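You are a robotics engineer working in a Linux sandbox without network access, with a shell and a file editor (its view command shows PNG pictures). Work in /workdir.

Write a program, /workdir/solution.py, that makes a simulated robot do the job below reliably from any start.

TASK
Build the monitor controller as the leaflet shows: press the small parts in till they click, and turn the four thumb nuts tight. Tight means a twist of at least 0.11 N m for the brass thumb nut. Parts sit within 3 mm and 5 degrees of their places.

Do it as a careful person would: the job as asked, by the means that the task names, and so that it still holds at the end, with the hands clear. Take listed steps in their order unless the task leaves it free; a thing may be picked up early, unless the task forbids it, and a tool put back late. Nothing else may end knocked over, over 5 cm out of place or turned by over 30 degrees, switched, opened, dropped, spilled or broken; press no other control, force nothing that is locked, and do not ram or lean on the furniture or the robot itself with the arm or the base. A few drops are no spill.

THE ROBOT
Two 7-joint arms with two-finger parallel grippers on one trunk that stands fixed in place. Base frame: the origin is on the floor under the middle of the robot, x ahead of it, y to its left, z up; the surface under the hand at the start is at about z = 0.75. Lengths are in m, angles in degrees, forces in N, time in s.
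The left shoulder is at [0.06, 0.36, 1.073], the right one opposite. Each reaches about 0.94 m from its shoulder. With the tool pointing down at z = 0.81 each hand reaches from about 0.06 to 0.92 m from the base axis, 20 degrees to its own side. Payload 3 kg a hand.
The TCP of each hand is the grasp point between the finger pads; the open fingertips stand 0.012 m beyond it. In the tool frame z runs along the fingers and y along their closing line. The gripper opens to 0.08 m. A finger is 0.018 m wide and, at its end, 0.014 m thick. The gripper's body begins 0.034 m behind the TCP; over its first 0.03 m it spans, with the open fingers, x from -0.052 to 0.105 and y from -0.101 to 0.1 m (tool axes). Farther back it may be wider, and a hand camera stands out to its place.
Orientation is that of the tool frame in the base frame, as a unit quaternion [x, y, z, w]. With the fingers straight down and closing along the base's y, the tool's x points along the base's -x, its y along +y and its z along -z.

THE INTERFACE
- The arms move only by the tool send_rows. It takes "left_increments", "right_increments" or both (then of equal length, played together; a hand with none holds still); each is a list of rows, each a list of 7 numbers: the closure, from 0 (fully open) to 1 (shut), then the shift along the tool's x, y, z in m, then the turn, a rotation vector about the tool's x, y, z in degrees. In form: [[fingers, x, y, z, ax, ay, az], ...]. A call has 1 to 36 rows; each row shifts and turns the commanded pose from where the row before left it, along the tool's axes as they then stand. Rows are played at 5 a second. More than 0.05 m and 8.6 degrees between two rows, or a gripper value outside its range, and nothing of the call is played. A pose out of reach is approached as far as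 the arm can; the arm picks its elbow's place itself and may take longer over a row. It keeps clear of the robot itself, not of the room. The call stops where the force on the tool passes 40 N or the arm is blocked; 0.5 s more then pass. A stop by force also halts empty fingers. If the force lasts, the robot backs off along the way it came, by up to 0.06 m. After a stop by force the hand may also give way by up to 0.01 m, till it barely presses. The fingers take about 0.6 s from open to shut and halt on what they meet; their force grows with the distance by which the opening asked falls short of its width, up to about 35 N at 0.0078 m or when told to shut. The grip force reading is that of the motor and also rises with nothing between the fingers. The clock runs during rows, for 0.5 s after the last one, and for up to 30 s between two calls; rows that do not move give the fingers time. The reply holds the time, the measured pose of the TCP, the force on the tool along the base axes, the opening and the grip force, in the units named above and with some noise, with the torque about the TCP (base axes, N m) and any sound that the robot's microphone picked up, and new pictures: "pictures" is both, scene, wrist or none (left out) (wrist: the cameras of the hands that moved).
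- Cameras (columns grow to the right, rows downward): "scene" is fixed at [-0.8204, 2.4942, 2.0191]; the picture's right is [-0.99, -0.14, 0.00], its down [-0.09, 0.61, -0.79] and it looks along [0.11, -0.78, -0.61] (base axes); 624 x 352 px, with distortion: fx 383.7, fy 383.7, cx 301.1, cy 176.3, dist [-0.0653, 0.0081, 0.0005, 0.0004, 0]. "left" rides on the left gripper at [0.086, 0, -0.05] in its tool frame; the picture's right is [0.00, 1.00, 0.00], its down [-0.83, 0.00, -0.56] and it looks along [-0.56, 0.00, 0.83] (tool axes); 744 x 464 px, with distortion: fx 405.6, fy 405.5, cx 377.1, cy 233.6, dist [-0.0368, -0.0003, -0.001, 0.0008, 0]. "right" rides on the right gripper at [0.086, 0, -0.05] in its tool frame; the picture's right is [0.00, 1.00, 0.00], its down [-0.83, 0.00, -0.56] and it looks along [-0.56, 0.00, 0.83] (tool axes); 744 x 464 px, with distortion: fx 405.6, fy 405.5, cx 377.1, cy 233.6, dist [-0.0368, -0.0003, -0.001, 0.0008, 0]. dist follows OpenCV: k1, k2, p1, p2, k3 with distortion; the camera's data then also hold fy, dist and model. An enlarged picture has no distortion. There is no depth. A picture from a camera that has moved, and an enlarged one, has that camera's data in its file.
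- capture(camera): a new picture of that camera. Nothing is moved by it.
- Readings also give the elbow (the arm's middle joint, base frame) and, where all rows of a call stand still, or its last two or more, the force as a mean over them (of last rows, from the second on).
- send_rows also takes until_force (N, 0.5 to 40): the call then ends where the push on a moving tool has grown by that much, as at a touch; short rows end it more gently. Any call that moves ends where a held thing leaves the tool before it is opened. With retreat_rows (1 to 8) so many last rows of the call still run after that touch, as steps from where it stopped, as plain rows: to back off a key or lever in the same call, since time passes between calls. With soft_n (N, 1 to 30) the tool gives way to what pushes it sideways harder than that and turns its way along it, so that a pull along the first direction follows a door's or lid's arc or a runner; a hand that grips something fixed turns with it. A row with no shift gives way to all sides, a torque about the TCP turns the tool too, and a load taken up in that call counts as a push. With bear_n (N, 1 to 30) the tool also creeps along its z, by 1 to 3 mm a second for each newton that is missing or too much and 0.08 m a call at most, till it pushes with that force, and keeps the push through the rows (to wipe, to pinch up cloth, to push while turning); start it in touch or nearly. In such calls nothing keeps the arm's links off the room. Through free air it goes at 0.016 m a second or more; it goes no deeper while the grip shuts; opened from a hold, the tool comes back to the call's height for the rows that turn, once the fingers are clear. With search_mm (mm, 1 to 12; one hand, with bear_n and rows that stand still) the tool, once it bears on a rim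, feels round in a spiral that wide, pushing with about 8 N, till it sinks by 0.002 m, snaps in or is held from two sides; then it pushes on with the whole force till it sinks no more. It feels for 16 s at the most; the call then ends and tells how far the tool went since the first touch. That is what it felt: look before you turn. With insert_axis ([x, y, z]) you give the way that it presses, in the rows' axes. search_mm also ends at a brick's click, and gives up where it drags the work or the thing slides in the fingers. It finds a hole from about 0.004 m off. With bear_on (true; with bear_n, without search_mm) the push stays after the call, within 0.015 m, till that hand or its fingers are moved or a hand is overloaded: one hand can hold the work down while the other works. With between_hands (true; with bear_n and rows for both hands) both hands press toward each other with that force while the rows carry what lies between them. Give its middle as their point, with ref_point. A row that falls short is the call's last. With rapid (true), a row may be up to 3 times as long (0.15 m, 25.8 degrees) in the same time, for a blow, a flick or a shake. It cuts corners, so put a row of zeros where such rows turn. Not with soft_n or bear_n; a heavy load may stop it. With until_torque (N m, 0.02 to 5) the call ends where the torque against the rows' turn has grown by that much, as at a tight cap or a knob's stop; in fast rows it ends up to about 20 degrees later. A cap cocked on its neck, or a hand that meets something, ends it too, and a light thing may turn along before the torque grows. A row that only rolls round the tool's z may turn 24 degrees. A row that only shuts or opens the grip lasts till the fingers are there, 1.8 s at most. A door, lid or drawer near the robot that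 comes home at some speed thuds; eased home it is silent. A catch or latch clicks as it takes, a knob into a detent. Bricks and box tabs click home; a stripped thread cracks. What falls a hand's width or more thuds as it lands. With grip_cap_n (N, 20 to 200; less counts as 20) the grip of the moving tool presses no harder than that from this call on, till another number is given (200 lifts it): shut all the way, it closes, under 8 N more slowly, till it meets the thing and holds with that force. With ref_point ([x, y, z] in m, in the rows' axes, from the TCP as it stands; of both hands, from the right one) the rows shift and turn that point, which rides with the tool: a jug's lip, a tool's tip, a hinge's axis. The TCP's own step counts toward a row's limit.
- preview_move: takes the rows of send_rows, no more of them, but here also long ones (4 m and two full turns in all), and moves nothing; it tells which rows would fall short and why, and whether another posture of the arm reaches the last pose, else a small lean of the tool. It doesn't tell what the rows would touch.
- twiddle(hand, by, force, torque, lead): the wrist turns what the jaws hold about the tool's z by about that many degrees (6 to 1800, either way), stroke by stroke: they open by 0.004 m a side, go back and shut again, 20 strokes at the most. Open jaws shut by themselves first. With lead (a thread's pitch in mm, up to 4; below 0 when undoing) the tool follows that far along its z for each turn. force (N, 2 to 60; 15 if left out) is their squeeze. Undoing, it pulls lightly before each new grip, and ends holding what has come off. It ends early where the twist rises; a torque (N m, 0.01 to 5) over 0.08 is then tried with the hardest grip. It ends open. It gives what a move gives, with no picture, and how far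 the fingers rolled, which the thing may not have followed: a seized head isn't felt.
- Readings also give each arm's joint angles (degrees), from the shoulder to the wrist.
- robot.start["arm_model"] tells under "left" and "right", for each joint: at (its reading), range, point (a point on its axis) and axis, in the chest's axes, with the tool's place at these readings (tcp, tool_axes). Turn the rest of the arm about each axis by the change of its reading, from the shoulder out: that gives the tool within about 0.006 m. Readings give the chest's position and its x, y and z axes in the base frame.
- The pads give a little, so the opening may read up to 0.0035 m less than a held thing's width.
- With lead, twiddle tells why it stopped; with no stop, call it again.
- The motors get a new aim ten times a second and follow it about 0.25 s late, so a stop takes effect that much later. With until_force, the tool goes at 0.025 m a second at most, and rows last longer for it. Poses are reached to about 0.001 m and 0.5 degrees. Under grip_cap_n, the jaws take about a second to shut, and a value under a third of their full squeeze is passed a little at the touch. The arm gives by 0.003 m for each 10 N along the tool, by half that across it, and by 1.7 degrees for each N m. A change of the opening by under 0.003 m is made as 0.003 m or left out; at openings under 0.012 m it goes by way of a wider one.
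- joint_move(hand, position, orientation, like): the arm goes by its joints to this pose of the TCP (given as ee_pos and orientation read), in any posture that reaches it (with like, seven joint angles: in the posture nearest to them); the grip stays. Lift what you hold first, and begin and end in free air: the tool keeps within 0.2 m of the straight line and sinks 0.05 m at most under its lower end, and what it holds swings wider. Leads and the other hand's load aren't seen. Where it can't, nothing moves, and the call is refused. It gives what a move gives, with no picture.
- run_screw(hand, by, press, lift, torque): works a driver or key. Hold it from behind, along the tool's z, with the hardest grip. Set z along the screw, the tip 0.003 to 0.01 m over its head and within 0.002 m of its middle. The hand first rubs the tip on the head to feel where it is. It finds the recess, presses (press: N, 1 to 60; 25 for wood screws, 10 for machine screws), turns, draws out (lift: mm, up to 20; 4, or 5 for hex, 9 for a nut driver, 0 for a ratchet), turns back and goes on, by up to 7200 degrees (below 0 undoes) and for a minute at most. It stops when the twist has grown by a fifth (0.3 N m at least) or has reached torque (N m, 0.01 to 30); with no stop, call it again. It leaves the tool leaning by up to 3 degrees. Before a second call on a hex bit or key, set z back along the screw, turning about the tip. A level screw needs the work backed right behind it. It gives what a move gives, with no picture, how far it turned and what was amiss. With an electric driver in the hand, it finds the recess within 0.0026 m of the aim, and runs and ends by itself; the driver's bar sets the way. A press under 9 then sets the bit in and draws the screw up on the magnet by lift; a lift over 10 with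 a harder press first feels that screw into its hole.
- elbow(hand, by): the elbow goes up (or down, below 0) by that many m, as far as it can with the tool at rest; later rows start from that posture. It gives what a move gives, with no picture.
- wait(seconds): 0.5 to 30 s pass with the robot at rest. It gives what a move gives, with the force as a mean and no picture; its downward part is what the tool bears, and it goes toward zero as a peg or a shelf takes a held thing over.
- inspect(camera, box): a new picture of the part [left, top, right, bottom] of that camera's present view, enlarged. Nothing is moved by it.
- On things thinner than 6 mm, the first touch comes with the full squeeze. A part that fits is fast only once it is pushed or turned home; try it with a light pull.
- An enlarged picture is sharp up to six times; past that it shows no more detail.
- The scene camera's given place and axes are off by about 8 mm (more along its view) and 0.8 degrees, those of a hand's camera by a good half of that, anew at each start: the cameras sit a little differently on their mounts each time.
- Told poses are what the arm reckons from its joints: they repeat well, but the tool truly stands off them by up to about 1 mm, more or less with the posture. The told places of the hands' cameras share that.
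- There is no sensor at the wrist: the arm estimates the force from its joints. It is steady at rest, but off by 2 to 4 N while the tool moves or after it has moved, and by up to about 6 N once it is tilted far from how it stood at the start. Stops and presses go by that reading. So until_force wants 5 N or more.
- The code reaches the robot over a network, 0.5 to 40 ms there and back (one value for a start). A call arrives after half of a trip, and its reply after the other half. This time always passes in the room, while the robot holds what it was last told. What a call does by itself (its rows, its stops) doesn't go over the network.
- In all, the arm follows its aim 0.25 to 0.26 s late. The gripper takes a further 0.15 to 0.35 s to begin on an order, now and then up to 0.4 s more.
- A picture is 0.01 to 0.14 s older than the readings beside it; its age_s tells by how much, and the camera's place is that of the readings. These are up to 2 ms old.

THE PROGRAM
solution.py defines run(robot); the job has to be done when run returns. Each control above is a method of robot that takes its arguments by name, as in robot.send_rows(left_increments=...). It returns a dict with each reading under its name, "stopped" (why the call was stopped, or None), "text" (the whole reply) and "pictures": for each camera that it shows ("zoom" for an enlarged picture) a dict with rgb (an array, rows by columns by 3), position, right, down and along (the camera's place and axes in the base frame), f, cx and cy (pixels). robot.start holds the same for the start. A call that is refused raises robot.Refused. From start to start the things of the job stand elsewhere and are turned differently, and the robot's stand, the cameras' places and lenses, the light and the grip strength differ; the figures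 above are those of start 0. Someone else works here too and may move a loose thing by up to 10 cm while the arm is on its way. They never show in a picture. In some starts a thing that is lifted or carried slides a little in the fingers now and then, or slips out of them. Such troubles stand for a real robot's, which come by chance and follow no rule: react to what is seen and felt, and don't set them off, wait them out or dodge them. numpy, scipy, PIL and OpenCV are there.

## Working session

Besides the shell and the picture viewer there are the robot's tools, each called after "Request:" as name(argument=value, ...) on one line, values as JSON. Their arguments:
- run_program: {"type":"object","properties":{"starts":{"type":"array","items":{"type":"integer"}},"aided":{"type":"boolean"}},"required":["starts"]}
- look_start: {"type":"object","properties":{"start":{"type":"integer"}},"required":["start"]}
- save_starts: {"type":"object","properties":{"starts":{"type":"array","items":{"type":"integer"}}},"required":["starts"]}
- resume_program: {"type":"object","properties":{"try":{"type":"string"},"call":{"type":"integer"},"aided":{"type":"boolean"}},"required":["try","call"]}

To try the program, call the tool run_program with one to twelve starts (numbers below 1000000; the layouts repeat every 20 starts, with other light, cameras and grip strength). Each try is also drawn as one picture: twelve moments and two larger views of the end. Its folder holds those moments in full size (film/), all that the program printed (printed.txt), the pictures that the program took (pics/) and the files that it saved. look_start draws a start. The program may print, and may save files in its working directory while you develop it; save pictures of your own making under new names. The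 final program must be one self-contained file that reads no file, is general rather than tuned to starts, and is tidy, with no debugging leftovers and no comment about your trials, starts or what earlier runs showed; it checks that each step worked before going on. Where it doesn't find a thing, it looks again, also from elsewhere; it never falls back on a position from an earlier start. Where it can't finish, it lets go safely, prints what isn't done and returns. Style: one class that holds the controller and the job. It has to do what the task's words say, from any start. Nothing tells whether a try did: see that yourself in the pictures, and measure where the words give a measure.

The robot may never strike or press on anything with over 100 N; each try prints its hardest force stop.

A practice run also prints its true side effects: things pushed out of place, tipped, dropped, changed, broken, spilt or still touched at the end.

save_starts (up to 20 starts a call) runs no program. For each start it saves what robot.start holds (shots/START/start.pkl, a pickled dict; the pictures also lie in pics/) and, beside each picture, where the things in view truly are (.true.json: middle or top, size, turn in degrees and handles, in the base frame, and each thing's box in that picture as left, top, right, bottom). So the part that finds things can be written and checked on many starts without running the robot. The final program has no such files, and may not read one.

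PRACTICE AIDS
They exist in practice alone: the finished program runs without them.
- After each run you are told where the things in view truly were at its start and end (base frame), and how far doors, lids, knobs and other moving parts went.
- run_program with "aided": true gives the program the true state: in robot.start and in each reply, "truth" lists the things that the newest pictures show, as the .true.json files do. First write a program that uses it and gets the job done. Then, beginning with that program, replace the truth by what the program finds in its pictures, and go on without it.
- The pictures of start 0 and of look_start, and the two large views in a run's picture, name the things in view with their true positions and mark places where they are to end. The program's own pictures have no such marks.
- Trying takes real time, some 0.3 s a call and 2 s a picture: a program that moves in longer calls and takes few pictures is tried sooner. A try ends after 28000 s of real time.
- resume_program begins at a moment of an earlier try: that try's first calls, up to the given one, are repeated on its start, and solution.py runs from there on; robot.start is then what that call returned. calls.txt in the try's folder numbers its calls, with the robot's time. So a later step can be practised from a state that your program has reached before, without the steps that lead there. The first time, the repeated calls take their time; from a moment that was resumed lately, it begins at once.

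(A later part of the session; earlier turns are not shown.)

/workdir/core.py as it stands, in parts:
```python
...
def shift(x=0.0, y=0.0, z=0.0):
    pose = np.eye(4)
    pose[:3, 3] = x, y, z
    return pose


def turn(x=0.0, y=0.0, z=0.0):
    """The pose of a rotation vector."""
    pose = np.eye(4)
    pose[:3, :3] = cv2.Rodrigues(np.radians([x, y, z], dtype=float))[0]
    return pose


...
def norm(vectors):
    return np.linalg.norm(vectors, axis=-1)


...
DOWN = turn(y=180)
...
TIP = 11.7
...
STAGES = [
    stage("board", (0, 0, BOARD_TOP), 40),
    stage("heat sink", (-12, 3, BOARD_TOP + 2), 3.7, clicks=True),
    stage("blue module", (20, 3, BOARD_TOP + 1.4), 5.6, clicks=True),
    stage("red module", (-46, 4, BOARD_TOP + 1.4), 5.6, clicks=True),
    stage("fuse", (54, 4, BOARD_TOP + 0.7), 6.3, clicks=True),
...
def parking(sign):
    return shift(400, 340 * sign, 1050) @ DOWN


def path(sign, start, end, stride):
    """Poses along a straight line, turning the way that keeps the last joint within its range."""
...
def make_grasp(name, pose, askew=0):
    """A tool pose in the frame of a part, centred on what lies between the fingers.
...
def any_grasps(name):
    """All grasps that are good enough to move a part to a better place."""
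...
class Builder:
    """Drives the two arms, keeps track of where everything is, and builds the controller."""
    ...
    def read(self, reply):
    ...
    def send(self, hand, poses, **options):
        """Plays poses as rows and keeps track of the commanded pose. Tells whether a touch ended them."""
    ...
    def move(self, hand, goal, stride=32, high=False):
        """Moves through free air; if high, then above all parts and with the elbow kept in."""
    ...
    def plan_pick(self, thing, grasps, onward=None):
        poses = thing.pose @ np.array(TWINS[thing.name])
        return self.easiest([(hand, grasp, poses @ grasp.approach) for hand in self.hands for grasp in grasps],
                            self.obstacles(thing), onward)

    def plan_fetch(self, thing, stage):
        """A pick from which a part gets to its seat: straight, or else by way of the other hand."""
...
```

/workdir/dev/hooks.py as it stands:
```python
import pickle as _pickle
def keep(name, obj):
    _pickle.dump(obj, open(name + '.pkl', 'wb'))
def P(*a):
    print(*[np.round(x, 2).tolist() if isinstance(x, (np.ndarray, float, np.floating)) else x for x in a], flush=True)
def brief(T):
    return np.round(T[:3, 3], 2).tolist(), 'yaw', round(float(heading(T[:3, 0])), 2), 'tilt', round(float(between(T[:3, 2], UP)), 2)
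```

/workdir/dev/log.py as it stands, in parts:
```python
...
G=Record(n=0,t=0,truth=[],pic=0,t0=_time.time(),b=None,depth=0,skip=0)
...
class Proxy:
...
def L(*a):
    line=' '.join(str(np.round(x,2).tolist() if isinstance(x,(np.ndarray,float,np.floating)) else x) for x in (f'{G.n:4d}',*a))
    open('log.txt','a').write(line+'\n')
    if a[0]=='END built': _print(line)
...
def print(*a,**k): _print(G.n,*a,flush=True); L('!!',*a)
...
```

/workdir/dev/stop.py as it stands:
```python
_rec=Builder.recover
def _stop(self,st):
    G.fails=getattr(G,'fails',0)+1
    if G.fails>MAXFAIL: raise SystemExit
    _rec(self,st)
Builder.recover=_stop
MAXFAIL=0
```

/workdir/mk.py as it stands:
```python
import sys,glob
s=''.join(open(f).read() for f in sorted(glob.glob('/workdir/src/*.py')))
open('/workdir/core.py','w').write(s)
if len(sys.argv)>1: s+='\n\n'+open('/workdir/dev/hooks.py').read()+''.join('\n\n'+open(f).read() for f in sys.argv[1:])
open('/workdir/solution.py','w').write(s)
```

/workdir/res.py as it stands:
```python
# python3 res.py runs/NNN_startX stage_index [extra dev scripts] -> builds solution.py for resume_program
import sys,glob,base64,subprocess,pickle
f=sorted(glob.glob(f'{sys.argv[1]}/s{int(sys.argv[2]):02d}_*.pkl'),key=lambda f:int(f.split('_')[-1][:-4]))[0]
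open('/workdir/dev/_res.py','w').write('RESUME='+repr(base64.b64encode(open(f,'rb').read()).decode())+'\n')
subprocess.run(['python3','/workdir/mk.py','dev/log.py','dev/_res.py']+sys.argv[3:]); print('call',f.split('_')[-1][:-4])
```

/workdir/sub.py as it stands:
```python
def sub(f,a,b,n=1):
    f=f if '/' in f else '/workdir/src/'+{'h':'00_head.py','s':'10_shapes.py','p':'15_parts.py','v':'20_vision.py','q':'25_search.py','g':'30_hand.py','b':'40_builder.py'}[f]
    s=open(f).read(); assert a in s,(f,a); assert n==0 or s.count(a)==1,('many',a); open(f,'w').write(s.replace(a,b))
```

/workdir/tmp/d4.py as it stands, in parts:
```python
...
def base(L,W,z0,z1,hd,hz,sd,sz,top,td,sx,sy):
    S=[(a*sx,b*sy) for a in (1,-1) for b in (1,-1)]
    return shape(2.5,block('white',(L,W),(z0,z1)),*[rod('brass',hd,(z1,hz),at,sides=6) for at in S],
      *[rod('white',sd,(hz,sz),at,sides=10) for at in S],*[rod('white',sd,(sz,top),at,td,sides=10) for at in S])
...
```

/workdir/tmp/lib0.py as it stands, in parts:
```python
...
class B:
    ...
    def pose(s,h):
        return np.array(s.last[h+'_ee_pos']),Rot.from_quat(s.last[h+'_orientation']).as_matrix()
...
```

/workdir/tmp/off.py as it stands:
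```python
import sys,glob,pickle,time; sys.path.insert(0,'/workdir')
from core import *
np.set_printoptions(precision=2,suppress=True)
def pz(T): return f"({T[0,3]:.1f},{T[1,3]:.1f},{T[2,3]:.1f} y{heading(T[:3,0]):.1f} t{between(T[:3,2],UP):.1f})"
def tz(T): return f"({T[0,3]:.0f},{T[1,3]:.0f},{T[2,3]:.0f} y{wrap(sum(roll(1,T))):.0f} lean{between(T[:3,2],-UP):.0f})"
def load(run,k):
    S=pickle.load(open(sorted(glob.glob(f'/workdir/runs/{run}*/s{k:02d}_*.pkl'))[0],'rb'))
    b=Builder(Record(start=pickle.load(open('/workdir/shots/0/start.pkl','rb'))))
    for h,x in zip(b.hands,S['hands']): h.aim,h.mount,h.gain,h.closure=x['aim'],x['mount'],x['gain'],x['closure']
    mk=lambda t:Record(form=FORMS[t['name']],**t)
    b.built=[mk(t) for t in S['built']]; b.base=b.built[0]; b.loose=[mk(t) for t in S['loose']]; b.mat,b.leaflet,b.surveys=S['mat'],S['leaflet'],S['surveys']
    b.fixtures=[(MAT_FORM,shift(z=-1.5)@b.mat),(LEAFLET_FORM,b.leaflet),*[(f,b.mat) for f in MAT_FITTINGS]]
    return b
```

```bash
cd /workdir && python3 - <<'E'
from sub import sub
sub('g','(-240, -90), sides=8','(-240, -100), sides=8')
E
python3 mk.py; cat > tmp/a.py <<'E'
from off import *
b=load(sys.argv[1],int(sys.argv[2]))
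for st in STAGES[len(b.built)-1:]:
    t0=time.time(); seat=b.base.pose@st.seat
    ts=[t for t in b.loose if t.name==st.name]
    if not ts: print(st.name,'missing'); continue
    th=min(ts,key=lambda t:norm((t.pose-seat)[:3,3])); p=b.plan_fetch(th,st)
    if p.cost==np.inf:
        p=b.plan_pick(th,any_grasps(th.name)); p.straight='RELOC'
    print(st.name,pz(th.pose),round(p.cost,1),p.straight,*((p.hand.side,tz(p.tool),p.grasp.touch) if p.cost<np.inf else ()),round(time.time()-t0,1),'s')
    b.loose=[t for t in b.loose if t is not th]; th.seat=st.seat; th.pose=seat; b.built.append(th)
E
cd tmp && python3 a.py 028 3; cd ..; python3 res.py runs/028_start7 3 dev/stop.py
```

```text
blue module (622.9,-134.6,759.6 y-18.8 t90.0) 5.5 False right (624,-131,769 y71 lean0) 24 0.1 s
red module (504.5,-261.6,759.6 y154.3 t90.0) 1.1 RELOC right (500,-271,770 y64 lean0) 36 1.5 s
fuse (724.1,47.9,759.9 y44.5 t90.0) 7.0 False left (725,47,770 y-46 lean0) 16 0.3 s
jumper (489.5,-175.4,761.2 y28.6 t90.0) 5.3 RELOC right (494,-187,775 y115 lean32) 15 1.8 s
spacer (658.8,138.1,755.6 y5.1 t0.5) 4.1 True left (657,143,782 y-70 lean30) 23 0.4 s
spacer (746.4,258.2,756.7 y-8.7 t0.1) 4.1 True left (743,263,783 y-54 lean30) 23 0.2 s
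spacer (619.2,417.2,749.7 y-3.3 t0.0) 4.2 True left (614,420,776 y-33 lean30) 23 0.3 s
spacer (566.1,426.6,749.7 y-11.2 t0.0) 5.1 True left (566,427,781 y-41 lean0) 12 0.4 s
cover (616.0,259.9,765.0 y90.0 t0.1) 2.1 True left (616,252,776 y-90 lean0) 36 0.1 s
nut (535.5,-199.2,756.8 y-4.8 t0.0) 2.9 True right (535,-199,774 y70 lean0) 24 0.0 s
nut (755.1,-153.8,756.8 y1.0 t0.1) 3.0 True right (755,-154,774 y46 lean0) 24 0.0 s
nut (643.3,-195.0,756.8 y-3.0 t0.0) 2.9 True right (643,-195,774 y57 lean0) 24 0.0 s
nut (690.3,-265.8,756.8 y-2.9 t0.0) 2.9 True right (690,-266,774 y57 lean0) 24 0.0 s
call 95
```

```bash
cd /workdir && python3 - <<'E'
from sub import sub
sub('g','def make_grasp(name, pose, askew=0):','def make_grasp(name, pose, askew=0, cost=0):')
sub('g','cost=40 / (touch + 4) + abs(askew) / 12)','cost=cost + 40 / (touch + 4) + abs(askew) / 12)')
sub('g','''shift(offset, 0, -TIP))
            for tips''','''shift(offset, 0, -TIP),
                       cost=abs(lean) / 8 + abs(offset) / 30)
            for tips''')
E
python3 res.py runs/028_start7 3 dev/stop.py
```

```text
call 95
```

Request:
resume_program(try="runs/028_start7", call=95, aided=true)

```text
start 7: the program ran to its end; ended at 203 s after 33 calls; force stops 0; side effects: ct audio is still touched; picture: runs/029_start7/film.png
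truly, at the start (base frame, m): steel controller base middle [0.599, -0.001, 0.784], turned -90.0 degrees; green controller board middle [0.481, 0.002, 0.764], turned -115.0 degrees; white spacer middle [0.619, 0.417, 0.764], turned -129.0 degrees; white spacer middle [0.566, 0.426, 0.764], turned -112.0 degrees; white spacer middle [0.746, 0.258, 0.771], turned 70.0 degrees; white spacer middle [0.658, 0.138, 0.771], turned 43.0 degrees; clear cover middle [0.616, 0.26, 0.767], turned -90.0 degrees; black heat sink middle [0.486, 0.115, 0.766], turned 43.0 degrees; blue audio module middle [0.626, -0.124, 0.76], turned 161.0 degrees; orange fuse middle [0.731, 0.041, 0.76], turned 43.0 degrees; brass thumb nut middle [0.755, -0.154, 0.763], turned 131.0 degrees; brass thumb nut middle [0.535, -0.199, 0.763], turned 12.0 degrees; brass thumb nut middle [0.643, -0.195, 0.763], turned -15.0 degrees; brass thumb nut middle [0.69, -0.266, 0.763], turned -117.0 degrees; blue kit board middle [0.598, 0.045, 0.758], turned -90.0 degrees
truly, at the end (base frame, m): steel controller base middle [0.599, -0.001, 0.784], turned -90.0 degrees; green controller board middle [0.6, 0.0, 0.779], turned -90.0 degrees; white spacer middle [0.619, 0.417, 0.764], turned -129.0 degrees; white spacer middle [0.566, 0.426, 0.764], turned -112.0 degrees; white spacer middle [0.746, 0.258, 0.771], turned 70.0 degrees; white spacer middle [0.658, 0.138, 0.771], turned 43.0 degrees; clear cover middle [0.616, 0.26, 0.767], turned -90.0 degrees; black heat sink middle [0.603, 0.012, 0.784], turned 90.0 degrees; blue audio module middle [0.498, 0.006, 0.895], turned 169.0 degrees; orange fuse middle [0.731, 0.041, 0.76], turned 43.0 degrees; brass thumb nut middle [0.755, -0.154, 0.763],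 turned 131.0 degrees; blue kit board middle [0.598, 0.045, 0.758], turned -90.0 degrees; leaflet middle [0.89, 0.04, 0.883], turned -90.0 degrees
128 Trouble with the blue module: stopped in row 2 (right hand): the arm was blocked (forearm on something outside); the commanded pose is now the measured one
 128 END built 2 of 15 sim 202.8 real 103
```

```bash
cd /workdir && cat runs/029_start7/log.txt | cut -c1-250; tail -12 runs/029_start7/calls.txt; ls runs/029_start7 runs/029_start7/film
```

```text
  95 ===== blue module 3 sim 0 real 56
 102 study blue module 0.6 (622.5,-135.3,759.5 y-18.8 t89.2) moved [-0.0, 0.0, 0.1] [0.7, -0.1, 0.2] truth[0.0, 1.1, 0.1] y161.0 t90
 102 take blue module right (624,-132,771 y71 lean1) cost 5.5 touch 18 room 3.4
 106 take blue module 0.65 (622.6,-135.1,759.5 y-18.8 t89.3) moved [0.1, 0.1, -0.0] [-0.1, 0.0, 0.0] truth[-0.1, 0.9, 0.1] y161.0 t90
 109   held 19.8 of 20.8 miss [0.4, 0.0, 0.1]
 111 sight_load blue module 0.67 (622.6,-135.0,784.0 y-19.1 t89.4) moved [0.0, -0.0, 0.2] [0.1, 0.2, -0.1] truth[-0.1, 0.8, 0.6] y161.0 t90
 114 elbow right [0.285, -0.351, 1.3099]
 115 sight_load blue module 0.63 (499.7,-0.2,887.0 y-11.1 t45.3) moved [-0.0, -0.0, 0.0] [0.1, 0.2, 0.0] truth[-1.7, 0.7, 0.2] y169.0 t45
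 121 hand_over blue module 0.56 (499.1,-1.0,886.9 y-11.4 t45.6) moved [-0.6, -0.6, -0.1] [-0.2, -0.2, -0.3] truth[-1.1, 1.4, 0.4] y169.0 t45
 127 insert left width 4.9
 128 STOP send_rows stopped in row 2 (right hand): the arm was blocked (forearm on something outside); the commanded pose is now the measured one
 128 ELBOW OUT right [0.2409, -0.4909, 1.3109]
 128 !! Trouble with the blue module: stopped in row 2 (right hand): the arm was blocked (forearm on something outside); the commanded pose is now the measured one
 128 END built 2 of 15 sim 202.8 real 103
117 189.0 s send_rows
118 190.8 s send_rows
119 190.8 s inspect
120 192.6 s send_rows
121 192.6 s inspect
122 194.1 s send_rows
123 195.7 s send_rows
124 197.0 s send_rows
125 198.3 s send_rows
126 199.7 s send_rows
127 201.2 s send_rows
128 202.8 s send_rows
runs/029_start7:
calls.txt
film
film.png
log.txt
o0102_study_bluemodule.jpg
o0106_take_bluemodule.jpg
o0111_sight_load_bluemodule.jpg
o0115_sight_load_bluemodule.jpg
o0121_hand_over_bluemodule.jpg
pics
printed.txt
s03_95.pkl
solution.py

runs/029_start7/film:
00_90s.png
01_96s.png
02_109s.png
03_116s.png
04_123s.png
05_129s.png
06_145s.png
07_154s.png
08_165s.png
09_175s.png
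10_196s.png
11_203s.png
```

View /workdir/runs/029_start7/film/11_203s.png

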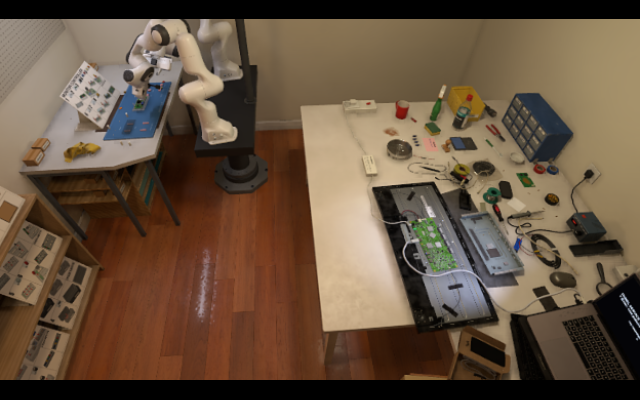

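```bash
cd /workdir && cat > dev/t2.py <<'E'
def run(robot):
    b=Builder(Proxy(robot)); Lh,R=b.hands
    def show(tag,h=R): L(tag,tz(h.tool),'elbow',h.elbow.round(),G.last[h.side+'_joint angles'])
    def go(h,goal,stride=32):
        ps=path(h.sign,h.aim,goal,stride)
        for c in np.array_split(ps,len(ps)//5+1): b.send(h,[*c]); show('  .',h)
    def up(h=R): b.read(b.robot.elbow(hand=h.side,by=0.3)); show('UP',h)
    b.move(Lh,parking(1)); go(R,parking(-1)); up()
    for lean in (0,25,45):
        T=shift(500,0,950)@turn(z=90)@turn(y=-lean)@DOWN
        L('LEAN',lean); go(R,T); up()
        for k in range(2): b.send(R,[R.aim]*4); show('still')
        go(R,T@shift(z=-15),5); go(R,T@shift(z=-95),25); go(R,T,25); up()
        go(R,parking(-1)); up()
E
python3 mk.py dev/log.py dev/t2.py
```

```text
(no output)
```

Request:
run_program(starts=[4])

```text
start 4: the program ran to its end; ended at 61 s after 48 calls; force stops 0; side effects: none; picture: runs/030_start4/film.png
truly, at the start (base frame, m): steel controller base middle [0.698, -0.055, 0.784], turned -90.0 degrees; green controller board middle [0.564, 0.036, 0.764], turned -68.0 degrees; white spacer middle [0.784, 0.312, 0.764], turned 116.0 degrees; white spacer middle [0.717, 0.338, 0.764], turned 157.0 degrees; white spacer middle [0.871, 0.115, 0.764], turned -6.0 degrees; white spacer middle [0.781, -0.092, 0.771], turned 37.0 degrees; clear cover middle [0.716, 0.16, 0.767], turned -90.0 degrees; black heat sink middle [0.865, -0.247, 0.763], turned 3.0 degrees; red firmware module middle [0.788, -0.274, 0.76], turned -24.0 degrees; blue audio module middle [0.662, -0.367, 0.76], turned 106.0 degrees; orange fuse middle [0.763, -0.13, 0.76], turned -98.0 degrees; yellow voltage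 jumper middle [0.642, -0.274, 0.761], turned -34.0 degrees; brass thumb nut middle [0.828, -0.123, 0.763], turned -13.0 degrees; brass thumb nut middle [0.728, -0.339, 0.763], turned -103.0 degrees; brass thumb nut middle [0.641, -0.233, 0.763], turned -10.0 degrees; brass thumb nut middle [0.816, -0.323, 0.763], turned -37.0 degrees
truly, at the end (base frame, m): steel controller base middle [0.698, -0.055, 0.784], turned -90.0 degrees; green controller board middle [0.564, 0.036, 0.764], turned -68.0 degrees; white spacer middle [0.784, 0.312, 0.764], turned 116.0 degrees; white spacer middle [0.717, 0.338, 0.764], turned 157.0 degrees; white spacer middle [0.871, 0.115, 0.764], turned -6.0 degrees; white spacer middle [0.781, -0.092, 0.771], turned 37.0 degrees; clear cover middle [0.716, 0.16, 0.767], turned -90.0 degrees; black heat sink middle [0.865, -0.247, 0.763], turned 3.0 degrees; red firmware module middle [0.788, -0.274, 0.76], turned -24.0 degrees; blue audio module middle [0.662, -0.367, 0.76], turned 106.0 degrees; orange fuse middle [0.763, -0.13, 0.76], turned -98.0 degrees; yellow voltage jumper middle [0.642, -0.274, 0.761], turned -34.0 degrees; brass thumb nut middle [0.828, -0.123, 0.763], turned -13.0 degrees; brass thumb nut middle [0.728, -0.339, 0.763], turned -103.0 degrees; brass thumb nut middle [0.641, -0.233, 0.763], turned -10.0 degrees; brass thumb nut middle [0.816, -0.323, 0.763], turned -37.0 degrees
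```

```bash
cd /workdir && cat runs/030_start4/log.txt | grep -v "ELBOW" | sed 's/\.0,/,/g' | cut -c1-140
```

```text
   2   . (448,-275,1039 y-0 lean0) elbow [5, -366, 1395.0] [9.7, -24.3, 2.5, 148.8, 1.4, 55.3, 11.3]
   3   . (400,-340,1050 y0 lean0) elbow [-62, -376, 1376.0] [6, -36.7, -2.5, 156.4, -1.6, 60.2, 4.7]
   4 elbow right [-0.0611, -0.3761, 1.3758]
   4 UP (400,-340,1050 y-0 lean0) elbow [-61, -376, 1376.0] [5.9, -36.6, -2.4, 156.3, -1.7, 60.3, 4.8]
   4 LEAN 0
   5   . (439,-209,1011 y35 lean0) elbow [32, -367, 1398.0] [19.9, -19.7, 1.8, 149.1, 0.9, 50.7, -13.6]
   6   . (469,-105,980 y62 lean0) elbow [110, -326, 1394.0] [26.5, -4, 5.5, 137.9, 0.3, 46, -30.3]
   7   . (500,-1,950 y90 lean0) elbow [180, -275, 1364.0] [29.8, 12.3, 9.7, 121.9, -3.2, 46.2, -48.6]
   8 elbow right [0.1801, -0.2752, 1.365]
   8 UP (500,-1,950 y90 lean0) elbow [180, -275, 1365.0] [29.8, 12.2, 9.7, 122, -3.1, 46, -48.5]
   9 still (500,-0,950 y90 lean0) elbow [180, -275, 1364.0] [29.9, 12.3, 9.7, 121.9, -3.2, 46.1, -48.4]
  10 still (500,-0,950 y90 lean0) elbow [180, -275, 1364.0] [29.9, 12.3, 9.7, 121.9, -3.2, 46.1, -48.4]
  11   . (500,-0,964 y90 lean0) elbow [174, -278, 1368.0] [29.7, 11, 9.9, 121.3, -2.8, 47.9, -48.7]
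  12   . (500,0,1045 y90 lean0) elbow [148, -294, 1381.0] [29.2, 5, 10.4, 116.3, -1.3, 58.8, -49.7]
  13   . (500,0,949 y90 lean0) elbow [182, -275, 1364.0] [29.2, 12.5, 10.4, 121.8, -3.4, 46, -48.2]
  14 elbow right [0.1809, -0.275, 1.3641]
  14 UP (500,0,950 y90 lean0) elbow [181, -275, 1364.0] [29.2, 12.4, 10.4, 121.8, -3.4, 46, -48.3]
  15   . (462,-131,988 y55 lean0) elbow [91, -337, 1397.0] [24, -8, 5.7, 141.1, 1.3, 47, -26.5]
  16   . (431,-235,1019 y27 lean0) elbow [12, -376, 1396.0] [18.4, -23.6, 0, 151.3, 0.5, 52.4, -9.2]
  17   . (399,-340,1050 y0 lean0) elbow [-62, -378, 1375.0] [6.5, -36.8, -3.1, 156.5, -2, 60.2, 5.0]
  18 elbow right [-0.061, -0.3782, 1.376]
  18 UP (400,-340,1050 y0 lean0) elbow [-61, -378, 1376.0] [6.6, -36.7, -3, 156.4, -2.1, 60.2, 4.9]
  18 LEAN 25
  19   . (436,-218,1014 y32 lean9) elbow [21, -384, 1396.0] [22.9, -22.6, -4.9, 152, 8.6, 48.1, -19.6]
  20   . (471,-97,979 y65 lean18) elbow [106, -338, 1396.0] [36.2, -5.7, -6.4, 142.7, 25.5, 36.4, -54.6]
  21   . (500,-0,950 y90 lean25) elbow [162, -281, 1373.0] [38.9, 8.7, -1.7, 130.7, 40.5, 31.4, -85.9]
  22 elbow right [0.162, -0.2812, 1.3731]
  22 UP (500,-0,950 y90 lean25) elbow [162, -281, 1373.0] [38.9, 8.7, -1.7, 130.8, 40.7, 31.3, -85.9]
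  23 still (500,-0,950 y90 lean25) elbow [162, -281, 1373.0] [38.9, 8.7, -1.7, 130.8, 40.7, 31.3, -85.9]
  24 still (500,-0,950 y90 lean25) elbow [162, -281, 1373.0] [38.9, 8.7, -1.7, 130.8, 40.7, 31.3, -85.9]
  25   . (500,-6,964 y90 lean25) elbow [155, -289, 1377.0] [38.6, 6.6, -2.2, 131.2, 39.1, 32.8, -84.8]
  26   . (499,-41,1036 y90 lean25) elbow [115, -327, 1393.0] [36.1, -3.4, -4.2, 132.1, 32, 42.1, -80.6]
  27   . (500,0,950 y90 lean25) elbow [163, -281, 1373.0] [37.9, 8.8, -0.7, 130.6, 40.5, 31.4, -86.2]
  28 elbow right [0.163, -0.281, 1.373]
  28 UP (500,0,950 y90 lean25) elbow [163, -281, 1373.0] [37.9, 8.7, -0.7, 130.6, 40.5, 31.4, -86.2]
  29   . (464,-121,986 y58 lean16) elbow [90, -350, 1398.0] [32.7, -9.2, -5.1, 145, 21.8, 38.8, -46.7]
  30   . (428,-243,1021 y26 lean7) elbow [3, -390, 1393.0] [20.8, -25.8, -5.7, 153.4, 5.9, 50.4, -13.6]
  31   . (400,-340,1050 y0 lean0) elbow [-62, -381, 1375.0] [7.3, -36.8, -3.8, 156.5, -2.4, 60.1, 5.4]
  32 elbow right [-0.062, -0.381, 1.375]
  32 UP (400,-340,1050 y0 lean0) elbow [-62, -381, 1375.0] [7.3, -36.8, -3.7, 156.5, -2.5, 60.1, 5.4]
  32 LEAN 45
  33   . (426,-249,1024 y24 lean12) elbow [-3, -398, 1391.0] [21.5, -27.3, -8.8, 154.5, 9.9, 50.3, -16.6]
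  34   . (454,-158,997 y48 lean24) elbow [66, -382, 1399.0] [36.9, -15.6, -15, 150, 29, 39.5, -47.5]
  35   . (480,-68,970 y72 lean36) elbow [126, -325, 1391.0] [47.2, -1.5, -17.3, 140.9, 58.8, 36, -89.9]
  36   . (500,1,950 y90 lean45) elbow [162, -277, 1372.0] [47.5, 9.3, -13.8, 131.6, 77.9, 38.8, -119.7]
  37 elbow right [0.1618, -0.2781, 1.3721]
  37 UP (499,-0,950 y90 lean45) elbow [162, -278, 1372.0] [47.4, 9.2, -13.9, 131.7, 77.9, 38.9, -119.8]
  38 still (499,-0,950 y90 lean45) elbow [162, -278, 1372.0] [47.4, 9.2, -13.9, 131.7, 77.9, 38.9, -119.8]
  39 still (499,-0,950 y90 lean45) elbow [162, -278, 1372.0] [47.4, 9.2, -13.9, 131.7, 77.9, 38.9, -119.8]
  40   . (500,-10,961 y90 lean45) elbow [156, -288, 1377.0] [46.8, 7.1, -14.4, 132.8, 75.7, 39.5, -118.5]
  41   . (500,-67,1017 y90 lean45) elbow [119, -339, 1394.0] [43.1, -3.8, -17.5, 137.5, 63.6, 43.9, -111.6]
  42   . (500,0,950 y90 lean45) elbow [163, -278, 1372.0] [46.3, 9.3, -12.6, 131.6, 77.8, 38.7, -119.8]
  43 elbow right [0.163, -0.2778, 1.3723]
  43 UP (500,-0,950 y90 lean45) elbow [163, -278, 1372.0] [46.3, 9.2, -12.6, 131.7, 77.8, 38.7, -119.8]
  44   . (473,-90,977 y66 lean33) elbow [112, -341, 1395.0] [43.6, -5.2, -15.3, 143.6, 51.4, 35.8, -78.8]
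  45   . (447,-181,1003 y41 lean21) elbow [51, -396, 1397.0] [36.1, -19.1, -16.6, 151.9, 22.3, 41.1, -37.7]
  46   . (420,-272,1030 y18 lean9) elbow [-18, -403, 1387.0] [20, -30.1, -9.7, 155.2, 5.2, 52.8, -9.4]
  47   . (399,-340,1050 y-0 lean0) elbow [-62, -387, 1375.0] [9, -37, -5.5, 156.6, -3.6, 60.1, 6.8]
  48 elbow right [-0.0611, -0.3869, 1.375]
  48 UP (399,-339,1050 y-0 lean0) elbow [-61, -387, 1375.0] [9.1, -36.9, -5.4, 156.5, -3.6, 60.1, 6.7]
```

```bash
cd /workdir && ls && wc -l src/*.py
```

```text
core.py
dev
mk.py
pics
res.py
runs
shots
solution.py
src
start0
sub.py
tmp
   81 src/00_head.py
  112 src/10_shapes.py
   87 src/15_parts.py
  121 src/20_vision.py
  227 src/25_search.py
  149 src/30_hand.py
  629 src/40_builder.py
 1406 total
```

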